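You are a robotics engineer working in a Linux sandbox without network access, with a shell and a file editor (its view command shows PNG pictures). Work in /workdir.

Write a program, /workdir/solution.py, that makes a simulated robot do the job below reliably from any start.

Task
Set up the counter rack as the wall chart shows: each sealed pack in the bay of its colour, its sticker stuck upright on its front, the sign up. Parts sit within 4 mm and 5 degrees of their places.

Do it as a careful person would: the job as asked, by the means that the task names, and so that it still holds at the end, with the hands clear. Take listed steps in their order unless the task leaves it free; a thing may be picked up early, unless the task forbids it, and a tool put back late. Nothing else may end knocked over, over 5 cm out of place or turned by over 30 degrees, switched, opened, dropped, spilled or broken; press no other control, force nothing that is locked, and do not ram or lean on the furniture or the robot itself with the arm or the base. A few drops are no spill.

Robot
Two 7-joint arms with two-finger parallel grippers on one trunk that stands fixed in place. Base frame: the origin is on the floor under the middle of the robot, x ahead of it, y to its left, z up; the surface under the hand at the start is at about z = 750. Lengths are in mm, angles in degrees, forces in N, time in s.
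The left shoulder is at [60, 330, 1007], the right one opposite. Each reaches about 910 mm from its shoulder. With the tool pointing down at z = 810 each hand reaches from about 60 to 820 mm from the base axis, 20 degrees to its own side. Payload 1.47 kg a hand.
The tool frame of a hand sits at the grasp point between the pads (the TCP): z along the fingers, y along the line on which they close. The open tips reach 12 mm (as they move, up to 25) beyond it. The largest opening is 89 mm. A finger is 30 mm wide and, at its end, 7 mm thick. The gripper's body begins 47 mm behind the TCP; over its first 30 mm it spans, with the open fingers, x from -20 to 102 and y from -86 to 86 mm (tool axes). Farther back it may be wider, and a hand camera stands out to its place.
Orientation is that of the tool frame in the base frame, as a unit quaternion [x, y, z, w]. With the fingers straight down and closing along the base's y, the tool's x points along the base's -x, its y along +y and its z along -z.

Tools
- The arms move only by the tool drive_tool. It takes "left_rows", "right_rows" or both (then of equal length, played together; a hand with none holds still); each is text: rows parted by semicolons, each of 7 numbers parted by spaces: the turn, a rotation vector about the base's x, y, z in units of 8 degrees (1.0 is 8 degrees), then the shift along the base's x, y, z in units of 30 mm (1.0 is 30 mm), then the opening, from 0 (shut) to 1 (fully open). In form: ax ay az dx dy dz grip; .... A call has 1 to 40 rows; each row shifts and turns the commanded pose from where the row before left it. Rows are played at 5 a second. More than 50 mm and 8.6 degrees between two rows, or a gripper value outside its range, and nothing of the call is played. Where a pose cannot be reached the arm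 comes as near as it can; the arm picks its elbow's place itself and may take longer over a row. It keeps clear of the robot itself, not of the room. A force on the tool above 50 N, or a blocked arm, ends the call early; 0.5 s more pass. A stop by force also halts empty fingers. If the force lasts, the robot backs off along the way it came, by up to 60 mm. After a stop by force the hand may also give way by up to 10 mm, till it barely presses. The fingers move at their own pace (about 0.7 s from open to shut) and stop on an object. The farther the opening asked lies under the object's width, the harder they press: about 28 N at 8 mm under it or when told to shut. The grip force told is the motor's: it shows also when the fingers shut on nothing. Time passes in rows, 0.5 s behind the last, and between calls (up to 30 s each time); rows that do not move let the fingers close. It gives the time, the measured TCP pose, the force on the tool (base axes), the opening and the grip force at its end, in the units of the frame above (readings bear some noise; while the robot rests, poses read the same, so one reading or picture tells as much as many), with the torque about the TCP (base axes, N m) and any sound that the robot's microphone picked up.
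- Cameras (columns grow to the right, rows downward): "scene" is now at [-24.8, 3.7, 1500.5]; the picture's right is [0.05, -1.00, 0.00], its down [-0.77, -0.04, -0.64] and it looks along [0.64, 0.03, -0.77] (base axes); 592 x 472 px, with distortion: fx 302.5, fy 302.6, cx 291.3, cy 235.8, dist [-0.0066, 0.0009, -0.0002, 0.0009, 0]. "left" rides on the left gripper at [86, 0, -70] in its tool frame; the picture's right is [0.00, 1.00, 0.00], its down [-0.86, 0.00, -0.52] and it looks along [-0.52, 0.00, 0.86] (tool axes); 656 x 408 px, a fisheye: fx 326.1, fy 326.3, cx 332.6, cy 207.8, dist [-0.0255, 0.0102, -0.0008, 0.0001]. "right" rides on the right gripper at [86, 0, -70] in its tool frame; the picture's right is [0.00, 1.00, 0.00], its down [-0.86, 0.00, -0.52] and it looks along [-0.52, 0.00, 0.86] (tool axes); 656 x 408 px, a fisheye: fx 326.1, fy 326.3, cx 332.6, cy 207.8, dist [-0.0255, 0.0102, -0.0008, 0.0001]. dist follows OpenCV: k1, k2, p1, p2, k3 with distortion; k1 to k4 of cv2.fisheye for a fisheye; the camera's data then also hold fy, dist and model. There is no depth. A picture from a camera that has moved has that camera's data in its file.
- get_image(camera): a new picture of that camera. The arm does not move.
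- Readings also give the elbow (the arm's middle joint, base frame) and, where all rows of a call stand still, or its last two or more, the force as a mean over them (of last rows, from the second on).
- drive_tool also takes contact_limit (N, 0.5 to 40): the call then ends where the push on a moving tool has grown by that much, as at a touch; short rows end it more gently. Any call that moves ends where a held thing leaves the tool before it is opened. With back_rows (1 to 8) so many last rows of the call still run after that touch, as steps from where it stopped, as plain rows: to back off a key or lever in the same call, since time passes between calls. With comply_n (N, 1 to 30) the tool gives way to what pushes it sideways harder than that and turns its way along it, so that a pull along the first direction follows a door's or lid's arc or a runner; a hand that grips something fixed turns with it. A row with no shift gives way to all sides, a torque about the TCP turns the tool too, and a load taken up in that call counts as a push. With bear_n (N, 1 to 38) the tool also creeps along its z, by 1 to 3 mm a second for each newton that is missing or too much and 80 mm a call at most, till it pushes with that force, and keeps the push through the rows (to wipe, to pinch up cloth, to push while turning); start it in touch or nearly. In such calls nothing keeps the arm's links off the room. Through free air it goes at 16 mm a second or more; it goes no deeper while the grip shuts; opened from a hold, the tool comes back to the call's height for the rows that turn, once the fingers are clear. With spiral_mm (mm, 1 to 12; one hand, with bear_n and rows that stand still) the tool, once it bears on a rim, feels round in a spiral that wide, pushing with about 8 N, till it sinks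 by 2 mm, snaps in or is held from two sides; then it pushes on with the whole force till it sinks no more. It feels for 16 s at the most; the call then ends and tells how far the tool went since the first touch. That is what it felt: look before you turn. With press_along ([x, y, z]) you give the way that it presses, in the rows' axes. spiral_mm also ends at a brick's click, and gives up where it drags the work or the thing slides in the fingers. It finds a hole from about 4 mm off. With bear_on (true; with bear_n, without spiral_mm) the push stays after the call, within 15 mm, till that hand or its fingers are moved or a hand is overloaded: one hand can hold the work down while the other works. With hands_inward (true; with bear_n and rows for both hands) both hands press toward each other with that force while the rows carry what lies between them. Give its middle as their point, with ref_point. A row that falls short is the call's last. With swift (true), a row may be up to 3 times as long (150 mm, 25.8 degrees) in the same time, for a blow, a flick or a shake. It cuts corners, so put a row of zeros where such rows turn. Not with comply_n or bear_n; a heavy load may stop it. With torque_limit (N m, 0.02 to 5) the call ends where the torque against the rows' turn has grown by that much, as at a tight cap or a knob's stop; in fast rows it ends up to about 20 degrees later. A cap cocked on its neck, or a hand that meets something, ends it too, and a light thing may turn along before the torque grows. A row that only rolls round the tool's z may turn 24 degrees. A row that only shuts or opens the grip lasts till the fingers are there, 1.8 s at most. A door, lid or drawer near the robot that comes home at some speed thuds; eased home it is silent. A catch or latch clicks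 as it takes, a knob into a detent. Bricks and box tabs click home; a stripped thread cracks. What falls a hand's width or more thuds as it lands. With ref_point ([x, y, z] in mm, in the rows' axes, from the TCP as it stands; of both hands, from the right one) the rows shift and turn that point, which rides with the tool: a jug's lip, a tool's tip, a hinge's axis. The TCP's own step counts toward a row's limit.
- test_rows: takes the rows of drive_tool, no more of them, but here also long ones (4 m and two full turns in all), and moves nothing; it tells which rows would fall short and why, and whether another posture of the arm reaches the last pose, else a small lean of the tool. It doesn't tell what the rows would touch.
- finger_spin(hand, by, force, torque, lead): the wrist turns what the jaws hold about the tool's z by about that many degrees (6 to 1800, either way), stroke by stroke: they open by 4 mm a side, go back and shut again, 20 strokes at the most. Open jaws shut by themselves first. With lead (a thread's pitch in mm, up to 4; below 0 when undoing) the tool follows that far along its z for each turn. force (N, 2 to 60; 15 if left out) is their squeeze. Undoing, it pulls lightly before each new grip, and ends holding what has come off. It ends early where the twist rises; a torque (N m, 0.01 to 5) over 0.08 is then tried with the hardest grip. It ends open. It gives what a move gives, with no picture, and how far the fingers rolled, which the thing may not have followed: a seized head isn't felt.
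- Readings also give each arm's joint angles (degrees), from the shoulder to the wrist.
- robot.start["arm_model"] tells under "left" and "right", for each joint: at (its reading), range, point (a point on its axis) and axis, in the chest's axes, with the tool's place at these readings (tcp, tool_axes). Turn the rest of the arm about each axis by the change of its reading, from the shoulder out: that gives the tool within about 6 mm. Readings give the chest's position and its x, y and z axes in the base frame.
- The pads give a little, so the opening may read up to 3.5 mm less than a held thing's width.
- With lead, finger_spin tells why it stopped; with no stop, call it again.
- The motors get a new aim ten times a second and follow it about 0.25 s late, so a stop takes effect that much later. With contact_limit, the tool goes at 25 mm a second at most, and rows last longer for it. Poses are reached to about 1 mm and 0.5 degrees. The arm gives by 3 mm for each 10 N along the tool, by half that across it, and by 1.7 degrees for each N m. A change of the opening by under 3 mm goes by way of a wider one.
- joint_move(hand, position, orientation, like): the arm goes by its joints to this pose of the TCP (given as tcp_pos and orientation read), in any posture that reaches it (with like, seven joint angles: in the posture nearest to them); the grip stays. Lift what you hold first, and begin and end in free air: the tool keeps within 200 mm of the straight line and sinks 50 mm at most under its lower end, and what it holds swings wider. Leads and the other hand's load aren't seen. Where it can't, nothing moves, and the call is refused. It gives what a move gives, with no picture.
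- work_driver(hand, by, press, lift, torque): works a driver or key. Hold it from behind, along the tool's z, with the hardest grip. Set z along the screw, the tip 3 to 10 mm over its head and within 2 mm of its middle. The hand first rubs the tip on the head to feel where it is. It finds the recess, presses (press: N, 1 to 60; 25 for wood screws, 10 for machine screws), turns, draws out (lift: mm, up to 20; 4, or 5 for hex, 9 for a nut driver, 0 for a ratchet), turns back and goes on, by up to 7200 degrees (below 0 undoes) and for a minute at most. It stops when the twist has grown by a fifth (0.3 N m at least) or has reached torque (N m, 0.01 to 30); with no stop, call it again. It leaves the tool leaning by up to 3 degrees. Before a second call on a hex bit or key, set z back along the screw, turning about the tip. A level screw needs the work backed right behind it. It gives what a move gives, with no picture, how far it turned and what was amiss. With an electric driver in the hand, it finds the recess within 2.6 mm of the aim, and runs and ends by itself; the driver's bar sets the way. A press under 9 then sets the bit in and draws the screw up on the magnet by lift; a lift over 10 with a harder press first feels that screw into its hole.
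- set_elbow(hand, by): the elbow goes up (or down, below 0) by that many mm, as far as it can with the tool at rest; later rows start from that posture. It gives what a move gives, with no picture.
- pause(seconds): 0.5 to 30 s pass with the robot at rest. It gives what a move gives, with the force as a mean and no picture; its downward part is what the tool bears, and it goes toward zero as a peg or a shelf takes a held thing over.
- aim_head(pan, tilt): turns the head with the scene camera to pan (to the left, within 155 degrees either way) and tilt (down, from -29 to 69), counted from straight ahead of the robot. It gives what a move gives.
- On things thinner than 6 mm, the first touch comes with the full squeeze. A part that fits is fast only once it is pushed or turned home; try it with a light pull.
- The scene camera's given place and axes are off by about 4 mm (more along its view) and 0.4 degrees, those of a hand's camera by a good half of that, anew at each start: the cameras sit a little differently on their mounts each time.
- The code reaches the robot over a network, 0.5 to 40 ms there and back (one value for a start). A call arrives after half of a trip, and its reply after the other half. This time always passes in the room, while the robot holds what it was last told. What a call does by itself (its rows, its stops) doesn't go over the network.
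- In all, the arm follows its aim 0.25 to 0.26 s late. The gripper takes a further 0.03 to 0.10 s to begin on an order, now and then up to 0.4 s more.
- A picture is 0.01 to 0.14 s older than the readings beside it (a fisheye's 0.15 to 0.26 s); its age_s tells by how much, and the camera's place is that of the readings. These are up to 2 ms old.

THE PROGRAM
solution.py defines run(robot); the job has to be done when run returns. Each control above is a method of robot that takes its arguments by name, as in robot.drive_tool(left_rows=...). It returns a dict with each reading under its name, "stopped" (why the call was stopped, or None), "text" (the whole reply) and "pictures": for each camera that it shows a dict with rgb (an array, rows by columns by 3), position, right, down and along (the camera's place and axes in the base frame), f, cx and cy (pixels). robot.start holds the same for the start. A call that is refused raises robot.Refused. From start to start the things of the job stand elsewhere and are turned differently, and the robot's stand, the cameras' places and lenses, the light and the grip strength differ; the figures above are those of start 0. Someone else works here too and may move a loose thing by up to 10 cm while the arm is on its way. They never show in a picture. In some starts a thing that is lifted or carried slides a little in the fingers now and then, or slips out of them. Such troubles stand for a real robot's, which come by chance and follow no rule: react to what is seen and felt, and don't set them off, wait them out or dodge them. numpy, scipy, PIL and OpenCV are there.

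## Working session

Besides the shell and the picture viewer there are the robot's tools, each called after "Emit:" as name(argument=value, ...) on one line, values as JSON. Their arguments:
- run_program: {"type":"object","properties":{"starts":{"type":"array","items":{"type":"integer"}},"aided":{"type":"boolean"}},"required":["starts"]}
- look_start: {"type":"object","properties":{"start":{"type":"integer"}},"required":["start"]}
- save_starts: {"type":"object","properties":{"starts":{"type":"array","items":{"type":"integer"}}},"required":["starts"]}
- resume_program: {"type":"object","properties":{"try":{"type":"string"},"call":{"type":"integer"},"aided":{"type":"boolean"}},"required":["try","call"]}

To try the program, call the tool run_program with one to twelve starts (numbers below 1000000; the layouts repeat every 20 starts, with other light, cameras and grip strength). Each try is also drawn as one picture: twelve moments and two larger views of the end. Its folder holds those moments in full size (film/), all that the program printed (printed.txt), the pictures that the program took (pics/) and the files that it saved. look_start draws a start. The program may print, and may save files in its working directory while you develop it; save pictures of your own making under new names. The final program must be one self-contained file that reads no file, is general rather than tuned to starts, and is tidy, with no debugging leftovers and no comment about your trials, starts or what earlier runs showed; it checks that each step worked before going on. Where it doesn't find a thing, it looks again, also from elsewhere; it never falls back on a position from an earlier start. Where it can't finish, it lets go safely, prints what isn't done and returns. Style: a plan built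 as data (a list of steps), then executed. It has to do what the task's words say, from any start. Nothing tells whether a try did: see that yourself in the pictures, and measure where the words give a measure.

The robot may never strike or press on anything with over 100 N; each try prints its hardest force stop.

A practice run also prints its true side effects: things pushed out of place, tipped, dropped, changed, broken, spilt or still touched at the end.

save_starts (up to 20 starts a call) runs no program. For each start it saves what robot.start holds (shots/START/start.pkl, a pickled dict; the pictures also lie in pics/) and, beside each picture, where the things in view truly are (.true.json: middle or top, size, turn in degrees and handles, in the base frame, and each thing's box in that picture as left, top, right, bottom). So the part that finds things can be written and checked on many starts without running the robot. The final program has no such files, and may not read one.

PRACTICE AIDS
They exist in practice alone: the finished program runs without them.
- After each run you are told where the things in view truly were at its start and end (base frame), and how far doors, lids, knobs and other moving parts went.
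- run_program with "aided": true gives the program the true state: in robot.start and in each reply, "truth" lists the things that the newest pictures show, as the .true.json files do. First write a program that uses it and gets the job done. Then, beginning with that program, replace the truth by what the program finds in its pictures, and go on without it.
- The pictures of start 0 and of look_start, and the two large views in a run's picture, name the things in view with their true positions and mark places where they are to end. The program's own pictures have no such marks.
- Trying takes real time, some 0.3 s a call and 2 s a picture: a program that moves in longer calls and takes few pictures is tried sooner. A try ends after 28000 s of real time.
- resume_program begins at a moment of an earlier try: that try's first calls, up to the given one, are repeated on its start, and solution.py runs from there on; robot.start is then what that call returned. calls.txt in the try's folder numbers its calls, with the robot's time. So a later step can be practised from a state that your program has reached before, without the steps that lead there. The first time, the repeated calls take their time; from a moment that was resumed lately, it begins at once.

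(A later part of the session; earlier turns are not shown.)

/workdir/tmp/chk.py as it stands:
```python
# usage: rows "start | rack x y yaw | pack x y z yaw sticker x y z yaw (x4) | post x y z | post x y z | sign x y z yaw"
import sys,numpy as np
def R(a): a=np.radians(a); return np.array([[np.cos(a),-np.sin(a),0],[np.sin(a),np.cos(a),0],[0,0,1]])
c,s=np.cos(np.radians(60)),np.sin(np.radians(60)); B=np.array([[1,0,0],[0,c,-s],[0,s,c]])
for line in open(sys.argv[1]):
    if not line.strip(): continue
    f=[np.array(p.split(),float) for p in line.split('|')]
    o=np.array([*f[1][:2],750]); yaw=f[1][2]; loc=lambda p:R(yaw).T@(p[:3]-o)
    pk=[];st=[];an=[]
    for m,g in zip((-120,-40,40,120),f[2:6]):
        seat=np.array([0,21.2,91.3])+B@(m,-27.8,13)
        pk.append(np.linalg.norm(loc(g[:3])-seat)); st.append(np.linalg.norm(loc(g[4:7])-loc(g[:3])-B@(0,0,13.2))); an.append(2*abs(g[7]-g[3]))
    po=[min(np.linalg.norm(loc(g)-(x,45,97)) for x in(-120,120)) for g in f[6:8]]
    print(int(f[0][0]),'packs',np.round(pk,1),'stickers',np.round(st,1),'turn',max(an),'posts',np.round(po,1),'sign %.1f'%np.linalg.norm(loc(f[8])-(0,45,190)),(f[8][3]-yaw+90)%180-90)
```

Emit:
run_program(starts=[200,201,202,203,204,205,206,207,208,209,210,211])

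```text
start 200: the program ran to its end; ended at 674 s after 378 calls; force stops 0; side effects: none; picture: runs/057_start200/film.png
truly, at the start (base frame, mm): counter rack middle [601.0, 83.0, 796.0], turned -91.0 degrees; sealed tart pack middle [560.0, 411.0, 763.0], turned -176.0 degrees; tart sticker middle [621.0, -212.0, 805.0], turned -85.0 degrees; sealed pillow biscuit pack middle [483.0, 229.0, 763.0], turned -173.0 degrees; pillow biscuit sticker middle [629.0, -312.0, 805.0], turned -85.0 degrees; sealed berry biscuit pack middle [459.0, 392.0, 763.0], turned 175.0 degrees; berry biscuit sticker middle [617.0, -162.0, 805.0], turned -85.0 degrees; sealed matcha biscuit pack middle [644.0, 352.0, 763.0], turned 177.0 degrees; matcha biscuit sticker middle [625.0, -262.0, 805.0], turned -85.0 degrees; sign post middle [445.0, 56.0, 757.0], turned -131.0 degrees; sign post middle [497.0, 17.0, 757.0], turned -143.0 degrees; shop sign middle [507.0, -229.0, 776.0], turned -94.0 degrees; sticker stand middle [623.0, -237.0, 780.0], turned -85.0 degrees; mix label middle [735.0, -180.0, 750.0], turned -78.0 degrees; tongs middle [750.0, 25.0, 765.0], turned -84.0 degrees; tart label middle [785.0, -165.0, 750.0], turned -98.0 degrees
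truly, at the end (base frame, mm): counter rack middle [602.0, 83.0, 796.0], turned -91.0 degrees; sealed tart pack middle [601.0, 204.0, 824.0], turned -91.0 degrees; tart sticker middle [591.0, 205.0, 833.0], turned -91.0 degrees; sealed pillow biscuit pack middle [599.0, 123.0, 824.0], turned -91.0 degrees; pillow biscuit sticker middle [588.0, 124.0, 831.0], turned -91.0 degrees; sealed berry biscuit pack middle [597.0, 44.0, 824.0], turned -91.0 degrees; berry biscuit sticker middle [586.0, 45.0, 831.0], turned -91.0 degrees; sealed matcha biscuit pack middle [595.0, -35.0, 824.0], turned -91.0 degrees; matcha biscuit sticker middle [583.0, -36.0, 830.0], turned -91.0 degrees; sign post middle [650.0, 203.0, 847.0], turned -91.0 degrees; sign post middle [644.0, -38.0, 847.0], turned 89.0 degrees; shop sign middle [646.0, 83.0, 940.0], turned -91.0 degrees

start 201: the program ran to its end; ended at 661 s after 384 calls; force stops 0; side effects: none; picture: runs/057_start201/film.png
truly, at the start (base frame, mm): counter rack middle [515.0, 51.0, 796.0], turned -87.0 degrees; sealed tart pack middle [461.0, 412.0, 763.0], turned -175.0 degrees; tart sticker middle [477.0, -229.0, 805.0], turned -82.0 degrees; sealed pillow biscuit pack middle [357.0, 243.0, 763.0], turned -175.0 degrees; pillow biscuit sticker middle [491.0, -328.0, 805.0], turned -82.0 degrees; sealed berry biscuit pack middle [364.0, 408.0, 763.0], turned 20.0 degrees; berry biscuit sticker middle [470.0, -179.0, 805.0], turned -82.0 degrees; sealed matcha biscuit pack middle [548.0, 329.0, 763.0], turned 177.0 degrees; matcha biscuit sticker middle [484.0, -278.0, 805.0], turned -82.0 degrees; sign post middle [369.0, 18.0, 757.0], turned -132.0 degrees; sign post middle [409.0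, 81.0, 757.0], turned -135.0 degrees; shop sign middle [374.0, -226.0, 776.0], turned -85.0 degrees; sticker stand middle [481.0, -253.0, 780.0], turned -82.0 degrees; mix label middle [635.0, -180.0, 750.0], turned -78.0 degrees; tongs middle [650.0, 26.0, 765.0], turned -84.0 degrees; tart label middle [685.0, -165.0, 750.0], turned -98.0 degrees
truly, at the end (base frame, mm): counter rack middle [516.0, 51.0, 796.0], turned -87.0 degrees; sealed tart pack middle [505.0, 171.0, 824.0], turned -87.0 degrees; tart sticker middle [494.0, 171.0, 832.0], turned -87.0 degrees; sealed pillow biscuit pack middle [510.0, 91.0, 824.0], turned -87.0 degrees; pillow biscuit sticker middle [498.0, 91.0, 831.0], turned -87.0 degrees; sealed berry biscuit pack middle [514.0, 13.0, 824.0], turned -87.0 degrees; berry biscuit sticker middle [503.0, 12.0, 831.0], turned -86.0 degrees; sealed matcha biscuit pack middle [519.0, -68.0, 824.0], turned -87.0 degrees; matcha biscuit sticker middle [508.0, -69.0, 832.0], turned -87.0 degrees; sign post middle [553.0, 174.0, 847.0], turned -87.0 degrees; sign post middle [567.0, -66.0, 847.0], turned 93.0 degrees; shop sign middle [560.0, 54.0, 940.0], turned -87.0 degrees; blue marker pen middle [647.0, -688.0, 822.0], turned -57.0 degrees; mesh pen holder middle [620.0, -716.0, 796.0], turned -86.0 degrees

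start 202: the program ran to its end; ended at 631 s after 365 calls; force stops 0; side effects: none; picture: runs/057_start202/film.png
truly, at the start (base frame, mm): counter rack middle [576.0, 125.0, 796.0], turned -88.0 degrees; sealed tart pack middle [516.0, 441.0, 763.0], turned -179.0 degrees; tart sticker middle [563.0, -195.0, 805.0], turned -97.0 degrees; sealed pillow biscuit pack middle [454.0, 294.0, 763.0], turned -180.0 degrees; pillow biscuit sticker middle [551.0, -294.0, 805.0], turned -97.0 degrees; sealed berry biscuit pack middle [424.0, 449.0, 763.0], turned 171.0 degrees; berry biscuit sticker middle [569.0, -145.0, 805.0], turned -97.0 degrees; sealed matcha biscuit pack middle [598.0, 403.0, 763.0], turned 178.0 degrees; matcha biscuit sticker middle [557.0, -244.0, 805.0], turned -97.0 degrees; sign post middle [385.0, 109.0, 757.0], turned -142.0 degrees; sign post middle [476.0, 121.0, 757.0], turned -134.0 degrees; shop sign middle [423.0, -123.0, 776.0], turned -104.0 degrees; sticker stand middle [560.0, -220.0, 780.0], turned -97.0 degrees; mix label middle [685.0, -130.0, 750.0], turned -78.0 degrees
truly, at the end (base frame, mm): counter rack middle [576.0, 125.0, 796.0], turned -88.0 degrees; sealed tart pack middle [568.0, 243.0, 824.0], turned -88.0 degrees; tart sticker middle [556.0, 242.0, 830.0], turned -88.0 degrees; sealed pillow biscuit pack middle [571.0, 163.0, 824.0], turned -88.0 degrees; pillow biscuit sticker middle [560.0, 164.0, 832.0], turned -88.0 degrees; sealed berry biscuit pack middle [574.0, 83.0, 824.0], turned -88.0 degrees; berry biscuit sticker middle [562.0, 82.0, 830.0], turned -88.0 degrees; sealed matcha biscuit pack middle [577.0, 6.0, 824.0], turned -88.0 degrees; matcha biscuit sticker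 middle [566.0, 4.0, 832.0], turned -88.0 degrees; sign post middle [617.0, 247.0, 847.0], turned -88.0 degrees; sign post middle [626.0, 7.0, 847.0], turned 92.0 degrees; shop sign middle [622.0, 126.0, 940.0], turned -88.0 degrees; blue marker pen middle [697.0, -638.0, 822.0], turned -57.0 degrees

start 203: the program ran to its end; ended at 626 s after 357 calls; force stops 0; side effects: none; picture: runs/057_start203/film.png
truly, at the start (base frame, mm): counter rack middle [534.0, 38.0, 796.0], turned -89.0 degrees; sealed tart pack middle [469.0, 369.0, 763.0], turned -176.0 degrees; tart sticker middle [500.0, -260.0, 805.0], turned -108.0 degrees; sealed pillow biscuit pack middle [371.0, 193.0, 763.0], turned 60.0 degrees; pillow biscuit sticker middle [469.0, -355.0, 805.0], turned -108.0 degrees; sealed berry biscuit pack middle [355.0, 370.0, 763.0], turned 12.0 degrees; berry biscuit sticker middle [515.0, -213.0, 805.0], turned -108.0 degrees; sealed matcha biscuit pack middle [548.0, 303.0, 763.0], turned 178.0 degrees; matcha biscuit sticker middle [484.0, -308.0, 805.0], turned -108.0 degrees; sign post middle [344.0, -41.0, 757.0], turned -116.0 degrees; sign post middle [414.0, -13.0, 757.0], turned -122.0 degrees; shop sign middle [389.0, -290.0, 776.0], turned -97.0 degrees; sticker stand middle [492.0, -284.0, 780.0], turned -108.0 degrees; mix label middle [635.0, -230.0, 750.0], turned -78.0 degrees
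truly, at the end (base frame, mm): counter rack middle [535.0, 38.0, 796.0], turned -89.0 degrees; sealed tart pack middle [529.0, 159.0, 824.0], turned -89.0 degrees; tart sticker middle [517.0, 158.0, 830.0], turned -89.0 degrees; sealed pillow biscuit pack middle [530.0, 79.0, 824.0], turned -89.0 degrees; pillow biscuit sticker middle [518.0, 78.0, 830.0], turned -89.0 degrees; sealed berry biscuit pack middle [532.0, -2.0, 824.0], turned -89.0 degrees; berry biscuit sticker middle [520.0, -2.0, 830.0], turned -89.0 degrees; sealed matcha biscuit pack middle [533.0, -83.0, 824.0], turned -89.0 degrees; matcha biscuit sticker middle [521.0, -84.0, 831.0], turned -89.0 degrees; sign post middle [578.0, 159.0, 847.0], turned -89.0 degrees; sign post middle [581.0, -81.0, 847.0], turned 91.0 degrees; shop sign middle [580.0, 38.0, 940.0], turned -89.0 degrees; blue marker pen middle [647.0, -738.0, 822.0], turned -57.0 degrees; sticker stand middle [492.0, -284.0, 780.0], turned -108.0 degrees

start 204: the program ran to its end; ended at 625 s after 366 calls; force stops 0; side effects: none; picture: runs/057_start204/film.png
truly, at the start (base frame, mm): counter rack middle [676.0, 18.0, 796.0], turned -89.0 degrees; sealed tart pack middle [613.0, 355.0, 763.0], turned -180.0 degrees; tart sticker middle [699.0, -254.0, 805.0], turned -88.0 degrees; sealed pillow biscuit pack middle [538.0, 181.0, 763.0], turned -153.0 degrees; pillow biscuit sticker middle [703.0, -354.0, 805.0], turned -88.0 degrees; sealed berry biscuit pack middle [539.0, 370.0, 763.0], turned -180.0 degrees; berry biscuit sticker middle [698.0, -205.0, 805.0], turned -88.0 degrees; sealed matcha biscuit pack middle [693.0, 311.0, 763.0], turned -8.0 degrees; matcha biscuit sticker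 middle [701.0, -304.0, 805.0], turned -88.0 degrees; sign post middle [504.0, 12.0, 757.0], turned -120.0 degrees; sign post middle [566.0, 14.0, 757.0], turned -130.0 degrees; shop sign middle [627.0, -302.0, 776.0], turned -89.0 degrees; sticker stand middle [700.0, -279.0, 780.0], turned -88.0 degrees
truly, at the end (base frame, mm): counter rack middle [676.0, 18.0, 796.0], turned -89.0 degrees; sealed tart pack middle [670.0, 137.0, 824.0], turned -89.0 degrees; tart sticker middle [659.0, 138.0, 831.0], turned -89.0 degrees; sealed pillow biscuit pack middle [671.0, 59.0, 824.0], turned -89.0 degrees; pillow biscuit sticker middle [660.0, 58.0, 832.0], turned -89.0 degrees; sealed berry biscuit pack middle [673.0, -23.0, 824.0], turned -89.0 degrees; berry biscuit sticker middle [661.0, -23.0, 831.0], turned -89.0 degrees; sealed matcha biscuit pack middle [674.0, -101.0, 824.0], turned -89.0 degrees; matcha biscuit sticker middle [662.0, -101.0, 830.0], turned -89.0 degrees; sign post middle [719.0, 139.0, 847.0], turned -89.0 degrees; sign post middle [723.0, -101.0, 847.0], turned -89.0 degrees; shop sign middle [721.0, 19.0, 940.0], turned -89.0 degrees

start 205: the program ran to its end; ended at 629 s after 358 calls; force stops 0; side effects: none; picture: runs/057_start205/film.png
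truly, at the start (base frame, mm): counter rack middle [574.0, -42.0, 796.0], turned -93.0 degrees; sealed tart pack middle [505.0, 312.0, 763.0], turned -167.0 degrees; tart sticker middle [567.0, -321.0, 805.0], turned -109.0 degrees; sealed pillow biscuit pack middle [430.0, 144.0, 763.0], turned 15.0 degrees; pillow biscuit sticker middle [534.0, -416.0, 805.0], turned -109.0 degrees; sealed berry biscuit pack middle [414.0, 303.0, 763.0], turned -177.0 degrees; berry biscuit sticker middle [583.0, -274.0, 805.0], turned -109.0 degrees; sealed matcha biscuit pack middle [598.0, 253.0, 763.0], turned 178.0 degrees; matcha biscuit sticker middle [550.0, -369.0, 805.0], turned -109.0 degrees; sign post middle [398.0, -51.0, 757.0], turned -119.0 degrees; sign post middle [468.0, -49.0, 757.0], turned -125.0 degrees; shop sign middle [435.0, -297.0, 776.0], turned -95.0 degrees; sticker stand middle [559.0, -345.0, 780.0], turned -109.0 degrees; mix label middle [685.0, -280.0, 750.0], turned -78.0 degrees; tart label middle [735.0, -265.0, 750.0], turned -98.0 degrees; tongs middle [700.0, -75.0, 765.0], turned -84.0 degrees
truly, at the end (base frame, mm): counter rack middle [575.0, -42.0, 796.0], turned -93.0 degrees; sealed tart pack middle [577.0, 79.0, 824.0], turned -93.0 degrees; tart sticker middle [566.0, 78.0, 830.0], turned -93.0 degrees; sealed pillow biscuit pack middle [573.0, -2.0, 824.0], turned -93.0 degrees; pillow biscuit sticker middle [562.0, -2.0, 831.0], turned -93.0 degrees; sealed berry biscuit pack middle [569.0, -81.0, 824.0], turned -93.0 degrees; berry biscuit sticker middle [557.0, -80.0, 831.0], turned -93.0 degrees; sealed matcha biscuit pack middle [564.0, -159.0, 824.0], turned -93.0 degrees; matcha biscuit sticker middle [553.0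, -160.0, 831.0], turned -93.0 degrees; sign post middle [613.0, -164.0, 847.0], turned 87.0 degrees; sign post middle [626.0, 76.0, 847.0], turned -93.0 degrees; shop sign middle [620.0, -44.0, 940.0], turned -93.0 degrees; sticker stand middle [558.0, -345.0, 780.0], turned -109.0 degrees

start 206: the program ran to its end; ended at 672 s after 399 calls; force stops 0; side effects: none; picture: runs/057_start206/film.png
truly, at the start (base frame, mm): counter rack middle [671.0, -26.0, 796.0], turned -93.0 degrees; sealed tart pack middle [609.0, 282.0, 763.0], turned -178.0 degrees; tart sticker middle [616.0, -336.0, 805.0], turned -79.0 degrees; sealed pillow biscuit pack middle [529.0, 126.0, 763.0], turned -172.0 degrees; pillow biscuit sticker middle [635.0, -434.0, 805.0], turned -79.0 degrees; sealed berry biscuit pack middle [517.0, 297.0, 763.0], turned -174.0 degrees; berry biscuit sticker middle [607.0, -287.0, 805.0], turned -79.0 degrees; sealed matcha biscuit pack middle [691.0, 296.0, 763.0], turned 175.0 degrees; matcha biscuit sticker middle [625.0, -385.0, 805.0], turned -79.0 degrees; sign post middle [492.0, -83.0, 757.0], turned -134.0 degrees; sign post middle [564.0, -42.0, 757.0], turned -133.0 degrees; shop sign middle [515.0, -322.0, 776.0], turned -99.0 degrees; sticker stand middle [621.0, -361.0, 780.0], turned -79.0 degrees
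truly, at the end (base frame, mm): counter rack middle [672.0, -26.0, 796.0], turned -93.0 degrees; sealed tart pack middle [674.0, 93.0, 824.0], turned -93.0 degrees; tart sticker middle [664.0, 94.0, 832.0], turned -94.0 degrees; sealed pillow biscuit pack middle [670.0, 16.0, 824.0], turned -93.0 degrees; pillow biscuit sticker middle [659.0, 16.0, 831.0], turned -93.0 degrees; sealed berry biscuit pack middle [666.0, -65.0, 824.0], turned -93.0 degrees; berry biscuit sticker middle [655.0, -63.0, 832.0], turned -93.0 degrees; sealed matcha biscuit pack middle [662.0, -145.0, 824.0], turned -93.0 degrees; matcha biscuit sticker middle [651.0, -145.0, 832.0], turned -93.0 degrees; sign post middle [723.0, 91.0, 847.0], turned 87.0 degrees; sign post middle [710.0, -149.0, 847.0], turned 87.0 degrees; shop sign middle [717.0, -29.0, 940.0], turned -93.0 degrees; batch card middle [270.0, 778.0, 871.0], turned -4.0 degrees

start 207: the program ran to its end; ended at 610 s after 354 calls; force stops 0; side effects: none; picture: runs/057_start207/film.png
truly, at the start (base frame, mm): counter rack middle [628.0, -66.0, 796.0], turned -92.0 degrees; sealed tart pack middle [539.0, 254.0, 763.0], turned 174.0 degrees; tart sticker middle [668.0, -371.0, 805.0], turned -90.0 degrees; sealed pillow biscuit pack middle [482.0, 109.0, 763.0], turned 125.0 degrees; pillow biscuit sticker middle [668.0, -471.0, 805.0], turned -90.0 degrees; sealed berry biscuit pack middle [451.0, 254.0, 763.0], turned -178.0 degrees; berry biscuit sticker middle [669.0, -321.0, 805.0], turned -90.0 degrees; sealed matcha biscuit pack middle [647.0, 232.0, 763.0], turned 180.0 degrees; matcha biscuit sticker middle [668.0, -421.0, 805.0], turned -90.0 degrees; sign post middle [458.0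, -147.0, 757.0], turned -132.0 degrees; sign post middle [517.0, -62.0, 757.0], turned -123.0 degrees; shop sign middle [539.0, -393.0, 776.0], turned -84.0 degrees; weighing bowl middle [770.0, 220.0, 784.0], turned -90.0 degrees; tongs middle [750.0, -125.0, 765.0], turned -84.0 degrees
truly, at the end (base frame, mm): counter rack middle [628.0, -66.0, 796.0], turned -92.0 degrees; sealed tart pack middle [630.0, 54.0, 824.0], turned -92.0 degrees; tart sticker middle [618.0, 54.0, 831.0], turned -92.0 degrees; sealed pillow biscuit pack middle [626.0, -26.0, 824.0], turned -92.0 degrees; pillow biscuit sticker middle [615.0, -26.0, 832.0], turned -92.0 degrees; sealed berry biscuit pack middle [623.0, -105.0, 824.0], turned -92.0 degrees; berry biscuit sticker middle [611.0, -105.0, 830.0], turned -92.0 degrees; sealed matcha biscuit pack middle [620.0, -186.0, 824.0], turned -92.0 degrees; matcha biscuit sticker middle [609.0, -186.0, 831.0], turned -92.0 degrees; sign post middle [678.0, 52.0, 847.0], turned -92.0 degrees; sign post middle [669.0, -188.0, 847.0], turned 88.0 degrees; shop sign middle [674.0, -68.0, 940.0], turned -92.0 degrees

start 208: the program ran to its end; ended at 644 s after 362 calls; force stops 0; side effects: none; picture: runs/057_start208/film.png
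truly, at the start (base frame, mm): counter rack middle [613.0, -59.0, 796.0], turned -80.0 degrees; sealed tart pack middle [555.0, 292.0, 763.0], turned 179.0 degrees; tart sticker middle [618.0, -331.0, 805.0], turned -126.0 degrees; sealed pillow biscuit pack middle [474.0, 142.0, 763.0], turned 177.0 degrees; pillow biscuit sticker middle [559.0, -412.0, 805.0], turned -126.0 degrees; sealed berry biscuit pack middle [462.0, 292.0, 763.0], turned 166.0 degrees; berry biscuit sticker middle [647.0, -291.0, 805.0], turned -126.0 degrees; sealed matcha biscuit pack middle [641.0, 209.0, 763.0], turned -179.0 degrees; matcha biscuit sticker middle [588.0, -372.0, 805.0], turned -126.0 degrees; sign post middle [430.0, -39.0, 757.0], turned -114.0 degrees; sign post middle [477.0, -18.0, 757.0], turned -116.0 degrees; shop sign middle [452.0, -318.0, 776.0], turned -81.0 degrees; weighing bowl middle [770.0, 270.0, 784.0], turned -90.0 degrees
truly, at the end (base frame, mm): counter rack middle [614.0, -58.0, 796.0], turned -80.0 degrees; sealed tart pack middle [590.0, 60.0, 824.0], turned -80.0 degrees; tart sticker middle [579.0, 57.0, 831.0], turned -81.0 degrees; sealed pillow biscuit pack middle [603.0, -20.0, 824.0], turned -80.0 degrees; pillow biscuit sticker middle [592.0, -22.0, 831.0], turned -80.0 degrees; sealed berry biscuit pack middle [617.0, -98.0, 824.0], turned -80.0 degrees; berry biscuit sticker middle [605.0, -101.0, 831.0], turned -80.0 degrees; sealed matcha biscuit pack middle [630.0, -177.0, 824.0], turned -80.0 degrees; matcha biscuit sticker middle [619.0, -179.0, 832.0], turned -81.0 degrees; sign post middle [638.0, 67.0, 847.0], turned -80.0 degrees; sign post middle [678.0, -170.0, 847.0], turned 100.0 degrees; shop sign middle [658.0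, -51.0, 940.0], turned -81.0 degrees; batch card middle [220.0, 778.0, 871.0], turned -4.0 degrees
truly, parts that move: kitchen scale tare button slides from 0 (shut) to 2 (open) mm: -0 at the start, -0 to -0 on the way, -0 at the end

start 209: the program ran to its end; ended at 649 s after 385 calls; force stops 0; side effects: none; picture: runs/057_start209/film.png
truly, at the start (base frame, mm): counter rack middle [565.0, -1.0, 796.0], turned -82.0 degrees; sealed tart pack middle [516.0, 318.0, 763.0], turned 178.0 degrees; tart sticker middle [532.0, -318.0, 805.0], turned -67.0 degrees; sealed pillow biscuit pack middle [436.0, 141.0, 763.0], turned -175.0 degrees; pillow biscuit sticker middle [571.0, -410.0, 805.0], turned -67.0 degrees; sealed berry biscuit pack middle [425.0, 274.0, 763.0], turned -177.0 degrees; berry biscuit sticker middle [513.0, -272.0, 805.0], turned -67.0 degrees; sealed matcha biscuit pack middle [592.0, 279.0, 763.0], turned -179.0 degrees; matcha biscuit sticker middle [552.0, -364.0, 805.0], turned -67.0 degrees; sign post middle [386.0, -19.0, 757.0], turned -139.0 degrees; sign post middle [430.0, -40.0, 757.0], turned -113.0 degrees; shop sign middle [439.0, -293.0, 776.0], turned -90.0 degrees; sticker stand middle [542.0, -341.0, 780.0], turned -67.0 degrees; weighing bowl middle [720.0, 270.0, 784.0], turned -90.0 degrees; mix label middle [685.0, -280.0, 750.0], turned -78.0 degrees; tart label middle [735.0, -265.0, 750.0], turned -98.0 degrees
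truly, at the end (base frame, mm): counter rack middle [565.0, -1.0, 796.0], turned -82.0 degrees; sealed tart pack middle [545.0, 117.0, 824.0], turned -82.0 degrees; tart sticker middle [534.0, 115.0, 831.0], turned -82.0 degrees; sealed pillow biscuit pack middle [556.0, 36.0, 824.0], turned -82.0 degrees; pillow biscuit sticker middle [545.0, 34.0, 831.0], turned -83.0 degrees; sealed berry biscuit pack middle [567.0, -41.0, 824.0], turned -82.0 degrees; berry biscuit sticker middle [555.0, -43.0, 830.0], turned -82.0 degrees; sealed matcha biscuit pack middle [577.0, -120.0, 824.0], turned -82.0 degrees; matcha biscuit sticker middle [566.0, -121.0, 832.0], turned -82.0 degrees; sign post middle [625.0, -114.0, 847.0], turned 98.0 degrees; sign post middle [594.0, 124.0, 847.0], turned -82.0 degrees; shop sign middle [609.0, 5.0, 940.0], turned -82.0 degrees; sticker stand middle [542.0, -341.0, 780.0], turned -67.0 degrees

start 210: the program ran to its end; ended at 662 s after 373 calls; force stops 0; side effects: none; picture: runs/057_start210/film.png
truly, at the start (base frame, mm): counter rack middle [632.0, 70.0, 796.0], turned -88.0 degrees; sealed tart pack middle [570.0, 402.0, 763.0], turned 179.0 degrees; tart sticker middle [649.0, -211.0, 805.0], turned -88.0 degrees; sealed pillow biscuit pack middle [489.0, 257.0, 763.0], turned -127.0 degrees; pillow biscuit sticker middle [653.0, -311.0, 805.0], turned -88.0 degrees; sealed berry biscuit pack middle [487.0, 420.0, 763.0], turned 180.0 degrees; berry biscuit sticker middle [647.0, -161.0, 805.0], turned -88.0 degrees; sealed matcha biscuit pack middle [645.0, 333.0, 763.0], turned -178.0 degrees; matcha biscuit sticker middle [651.0, -261.0, 805.0], turned -88.0 degrees; sign post middle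 [454.0, 29.0, 757.0], turned -145.0 degrees; sign post middle [518.0, 8.0, 757.0], turned -129.0 degrees; shop sign middle [512.0, -239.0, 776.0], turned -69.0 degrees; weighing bowl middle [770.0, 370.0, 784.0], turned -90.0 degrees
truly, at the end (base frame, mm): counter rack middle [632.0, 70.0, 796.0], turned -88.0 degrees; sealed tart pack middle [624.0, 190.0, 824.0], turned -88.0 degrees; tart sticker middle [612.0, 188.0, 830.0], turned -88.0 degrees; sealed pillow biscuit pack middle [627.0, 109.0, 824.0], turned -88.0 degrees; pillow biscuit sticker middle [615.0, 110.0, 831.0], turned -88.0 degrees; sealed berry biscuit pack middle [629.0, 29.0, 824.0], turned -88.0 degrees; berry biscuit sticker middle [618.0, 29.0, 831.0], turned -88.0 degrees; sealed matcha biscuit pack middle [632.0, -50.0, 824.0], turned -88.0 degrees; matcha biscuit sticker middle [621.0, -51.0, 831.0], turned -88.0 degrees; sign post middle [673.0, 191.0, 847.0], turned -88.0 degrees; sign post middle [681.0, -49.0, 847.0], turned 92.0 degrees; shop sign middle [677.0, 71.0, 940.0], turned -88.0 degrees

start 211: the program ran to its end; ended at 648 s after 366 calls; force stops 0; side effects: none; picture: runs/057_start211/film.png
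truly, at the start (base frame, mm): counter rack middle [510.0, 74.0, 796.0], turned -97.0 degrees; sealed tart pack middle [472.0, 373.0, 763.0], turned -177.0 degrees; tart sticker middle [485.0, -228.0, 805.0], turned -84.0 degrees; sealed pillow biscuit pack middle [369.0, 237.0, 763.0], turned -173.0 degrees; pillow biscuit sticker middle [496.0, -327.0, 805.0], turned -84.0 degrees; sealed berry biscuit pack middle [379.0, 417.0, 763.0], turned 178.0 degrees; berry biscuit sticker middle [479.0, -178.0, 805.0], turned -84.0 degrees; sealed matcha biscuit pack middle [548.0, 353.0, 763.0], turned 178.0 degrees; matcha biscuit sticker middle [491.0, -278.0, 805.0], turned -84.0 degrees; sign post middle [341.0, 71.0, 757.0], turned -142.0 degrees; sign post middle [395.0, 67.0, 757.0], turned -138.0 degrees; shop sign middle [358.0, -174.0, 776.0], turned -81.0 degrees; weighing bowl middle [670.0, 370.0, 784.0], turned -90.0 degrees; sticker stand middle [488.0, -253.0, 780.0], turned -84.0 degrees; mix label middle [635.0, -180.0, 750.0], turned -78.0 degrees; tongs middle [650.0, 26.0, 765.0], turned -84.0 degrees
truly, at the end (base frame, mm): counter rack middle [510.0, 74.0, 796.0], turned -97.0 degrees; sealed tart pack middle [521.0, 193.0, 824.0], turned -97.0 degrees; tart sticker middle [510.0, 194.0, 831.0], turned -97.0 degrees; sealed pillow biscuit pack middle [512.0, 114.0, 824.0], turned -97.0 degrees; pillow biscuit sticker middle [500.0, 116.0, 831.0], turned -97.0 degrees; sealed berry biscuit pack middle [502.0, 36.0, 824.0], turned -97.0 degrees; berry biscuit sticker middle [491.0, 38.0, 831.0], turned -97.0 degrees; sealed matcha biscuit pack middle [492.0, -44.0, 824.0], turned -97.0 degrees; matcha biscuit sticker middle [481.0, -43.0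, 831.0], turned -97.0 degrees; sign post middle [570.0, 188.0, 847.0], turned -97.0 degrees; sign post middle [540.0, -51.0, 847.0], turned 83.0 degrees; shop sign middle [554.0, 68.0, 940.0], turned -97.0 degrees; blue marker pen middle [647.0, -688.0, 822.0], turned -57.0 degrees; mesh pen holder middle [620.0, -716.0, 796.0], turned -86.0 degrees
```

```bash
cd /workdir; cp solution.py tmp/solution_057.py; rm -rf tmp/src_057; cp -r src tmp/src_057; cmp solution.py runs/057_start200/solution.py && echo same
cat > tmp/r057.txt <<'E'
200|602 83 -91|601 204 824 -91 591 205 833 -91|599 123 824 -91 588 124 831 -91|597 44 824 -91 586 45 831 -91|595 -35 824 -91 583 -36 830 -91|650 203 847|644 -38 847|646 83 940 -91
201|516 51 -87|505 171 824 -87 494 171 832 -87|510 91 824 -87 498 91 831 -87|514 13 824 -87 503 12 831 -86|519 -68 824 -87 508 -69 832 -87|553 174 847|567 -66 847|560 54 940 -87
202|576 125 -88|568 243 824 -88 556 242 830 -88|571 163 824 -88 560 164 832 -88|574 83 824 -88 562 82 830 -88|577 6 824 -88 566 4 832 -88|617 247 847|626 7 847|622 126 940 -88
203|535 38 -89|529 159 824 -89 517 158 830 -89|530 79 824 -89 518 78 830 -89|532 -2 824 -89 520 -2 830 -89|533 -83 824 -89 521 -84 831 -89|578 159 847|581 -81 847|580 38 940 -89
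204|676 18 -89|670 137 824 -89 659 138 831 -89|671 59 824 -89 660 58 832 -89|673 -23 824 -89 661 -23 831 -89|674 -101 824 -89 662 -101 830 -89|719 139 847|723 -101 847|721 19 940 -89
205|575 -42 -93|577 79 824 -93 566 78 830 -93|573 -2 824 -93 562 -2 831 -93|569 -81 824 -93 557 -80 831 -93|564 -159 824 -93 553 -160 831 -93|613 -164 847|626 76 847|620 -44 940 -93
206|672 -26 -93|674 93 824 -93 664 94 832 -94|670 16 824 -93 659 16 831 -93|666 -65 824 -93 655 -63 832 -93|662 -145 824 -93 651 -145 832 -93|723 91 847|710 -149 847|717 -29 940 -93
207|628 -66 -92|630 54 824 -92 618 54 831 -92|626 -26 824 -92 615 -26 832 -92|623 -105 824 -92 611 -105 830 -92|620 -186 824 -92 609 -186 831 -92|678 52 847|669 -188 847|674 -68 940 -92
208|614 -58 -80|590 60 824 -80 579 57 831 -81|603 -20 824 -80 592 -22 831 -80|617 -98 824 -80 605 -101 831 -80|630 -177 824 -80 619 -179 832 -81|638 67 847|678 -170 847|658 -51 940 -81
209|565 -1 -82|545 117 824 -82 534 115 831 -82|556 36 824 -82 545 34 831 -83|567 -41 824 -82 555 -43 830 -82|577 -120 824 -82 566 -121 832 -82|625 -114 847|594 124 847|609 5 940 -82
210|632 70 -88|624 190 824 -88 612 188 830 -88|627 109 824 -88 615 110 831 -88|629 29 824 -88 618 29 831 -88|632 -50 824 -88 621 -51 831 -88|673 191 847|681 -49 847|677 71 940 -88
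211|510 74 -97|521 193 824 -97 510 194 831 -97|512 114 824 -97 500 116 831 -97|502 36 824 -97 491 38 831 -97|492 -44 824 -97 481 -43 831 -97|570 188 847|540 -51 847|554 68 940 -97
E
python3 tmp/chk.py tmp/r057.txt; for d in runs/057_*; do [ -s $d/printed.txt ] && { echo "== $d"; cat $d/printed.txt; }; done; true
```

```text
same
200 packs [1.3 0.4 1.  2.2] stickers [2.9 1.  1.  1.5] turn 0.0 posts [1.2 0.9] sign 1.3 0.0
201 packs [0.9 0.4 2.2 1.3] stickers [1.6 0.9 0.7 1.5] turn 2.0 posts [1.8 0.5] sign 1.1 0.0
202 packs [1.8 1.9 2.  1.3] stickers [1.  2.  1.  2.2] turn 0.0 posts [0.5 0.9] sign 1.2 0.0
203 packs [1.1 1.2 0.4 1. ] stickers [1.2 1.2 0.9 1.1] turn 0.0 posts [0.3 1.1] sign 0.8 0.0
204 packs [1.  1.2 1.  1.1] stickers [1.3 1.7 0.7 0.9] turn 0.0 posts [0.3 0.2] sign 0.2 0.0
205 packs [1.  0.3 0.8 2.8] stickers [1.8 0.8 0.8 1.7] turn 0.0 posts [0.7 0.6] sign 0.4 0.0
206 packs [1.1 1.9 0.8 0.7] stickers [2.  0.8 2.  1.6] turn 2.0 posts [0.5 1. ] sign 0.6 0.0
207 packs [1.8 0.6 0.9 0.4] stickers [0.8 1.5 0.9 0.7] turn 0.0 posts [0.9 0.5] sign 1.1 0.0
208 packs [0.9 0.8 0.3 1. ] stickers [1.1 0.5 1.3 1.4] turn 2.0 posts [1.1 2. ] sign 0.9 -1.0
209 packs [0.7 2.1 0.5 0.9] stickers [0.7 0.7 1.  1.6] turn 2.0 posts [1.3 1.1] sign 0.6 0.0
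210 packs [0.4 0.9 1.  0.4] stickers [1.8 1.6 0.7 0.8] turn 0.0 posts [0.5 0.7] sign 0.6 0.0
211 packs [0.7 1.1 1.5 0.9] stickers [0.7 1.  0.8 0.7] turn 0.0 posts [0.8 0.4] sign 0.8 0.0
```

View /workdir/runs/057_start206/film.png

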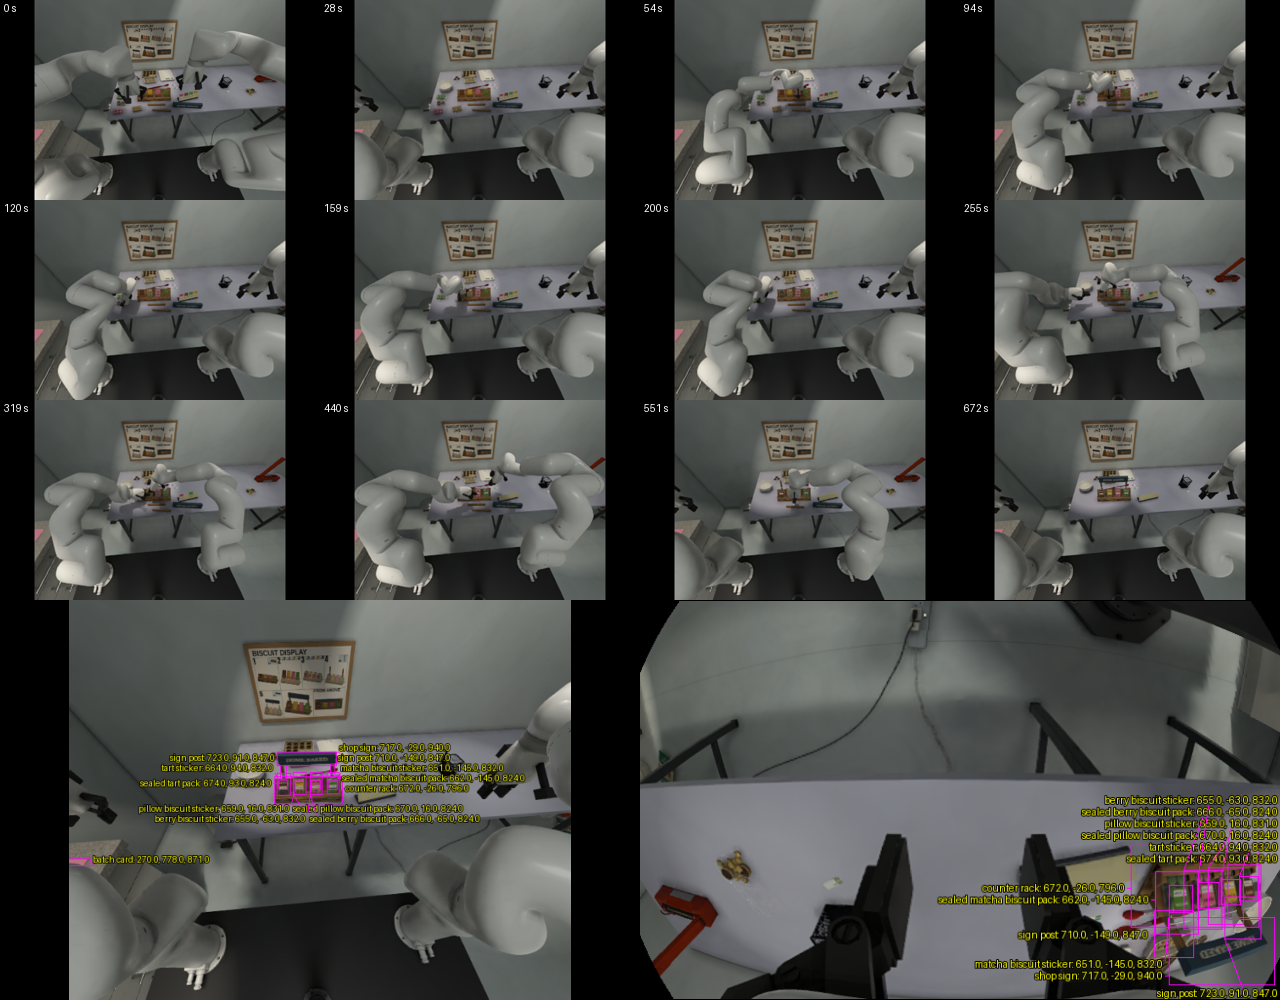

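```bash
cd /workdir; for d in runs/03[79]_* runs/040_* runs/048_* runs/051_* runs/053_* runs/056_*; do awk -v d=$d '/^E >>/{st=$3" "$4" "$5} / pic /{w=$1" "$4} /^E refit/{th=$3} /^E recog rack/{if($6<0.66) print $6,$4,d,st,th,w}' $d/log.txt; done | sort | head -40; cat runs/03[79]_*/log.txt runs/040_*/log.txt runs/048_*/log.txt runs/051_*/log.txt runs/053_*/log.txt | grep -c '^E recog rack'
```

```text
0.36 True runs/051_start171 put up the sign #360 sits_right/look
0.39 True runs/051_start17 seat the first berry #31 insert/measure/look
0.39 True runs/051_start17 seat the first berry #36 sits_right/look
0.39 True runs/051_start17 seat the last matcha #132 sits_right/look
0.39 True runs/051_start17 seat the third tart #91 insert/measure/look
0.40 True runs/051_start17 stand the left post #290 insert/measure/look
0.40 True runs/051_start17 stand the left post #295 insert/measure/look
0.41 True runs/051_start17 seat the last matcha #127 insert/measure/look
0.42 True runs/051_start17 stand the left post #302 sits_right/look
0.43 True runs/053_start191 stand the right post #335 sits_right/look
0.44 True runs/051_start1 seat the last matcha #105 insert/measure/look
0.44 True runs/051_start17 put up the sign #379 sits_right/look
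0.44 True runs/051_start171 stand the left post #286 insert/measure/look
0.45 False runs/040_start139 seat the last matcha #114 sits_right/look
0.45 True runs/048_start3 seat the last matcha #205 insert/measure/look
0.45 True runs/048_start3 seat the last matcha #208 insert/measure/look
0.45 True runs/048_start3 stand the left post #266 insert/measure/look
0.45 True runs/051_start171 put up the sign #353 insert/measure/look
0.46 True runs/051_start17 seat the second pillow #70 sits_right/look
0.46 True runs/051_start17 seat the second pillow #73 sits_right/look
0.46 True runs/051_start17 stand the right post #339 insert/measure/look
0.46 True runs/051_start171 stand the right post #327 sits_right/look
0.46 True runs/053_start191 stand the right post #328 insert/measure/look
0.47 True runs/051_start14 seat the third tart #73 insert/measure/look
0.47 True runs/051_start17 put up the sign #372 insert/measure/look
0.47 True runs/051_start17 stand the right post #334 insert/measure/look
0.47 True runs/051_start171 put up the sign #348 insert/measure/look
0.48 True runs/051_start17 seat the first berry #28 insert/measure/look
0.48 True runs/051_start17 seat the second pillow #51 insert/measure/look
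0.48 True runs/051_start17 stand the right post #346 sits_right/look
0.48 True runs/051_start171 stand the left post #293 sits_right/look
0.48 True runs/051_start171 stand the right post #320 insert/measure/look
0.48 True runs/053_start174 seat the last matcha #142 sits_right/look
0.48 True runs/053_start174 seat the third tart #101 insert/measure/look
0.49 True runs/048_start12 seat the last matcha #206 insert/measure/look
0.49 True runs/048_start3 seat the second pillow #134 sits_right/look
0.49 True runs/048_start9 seat the third matcha #256 insert/measure/look
0.49 True runs/051_start17 seat the last matcha #124 insert/measure/look
0.49 True runs/051_start17 seat the third tart #88 insert/measure/look
0.49 True runs/051_start171 stand the left post #281 insert/measure/look
1471
```

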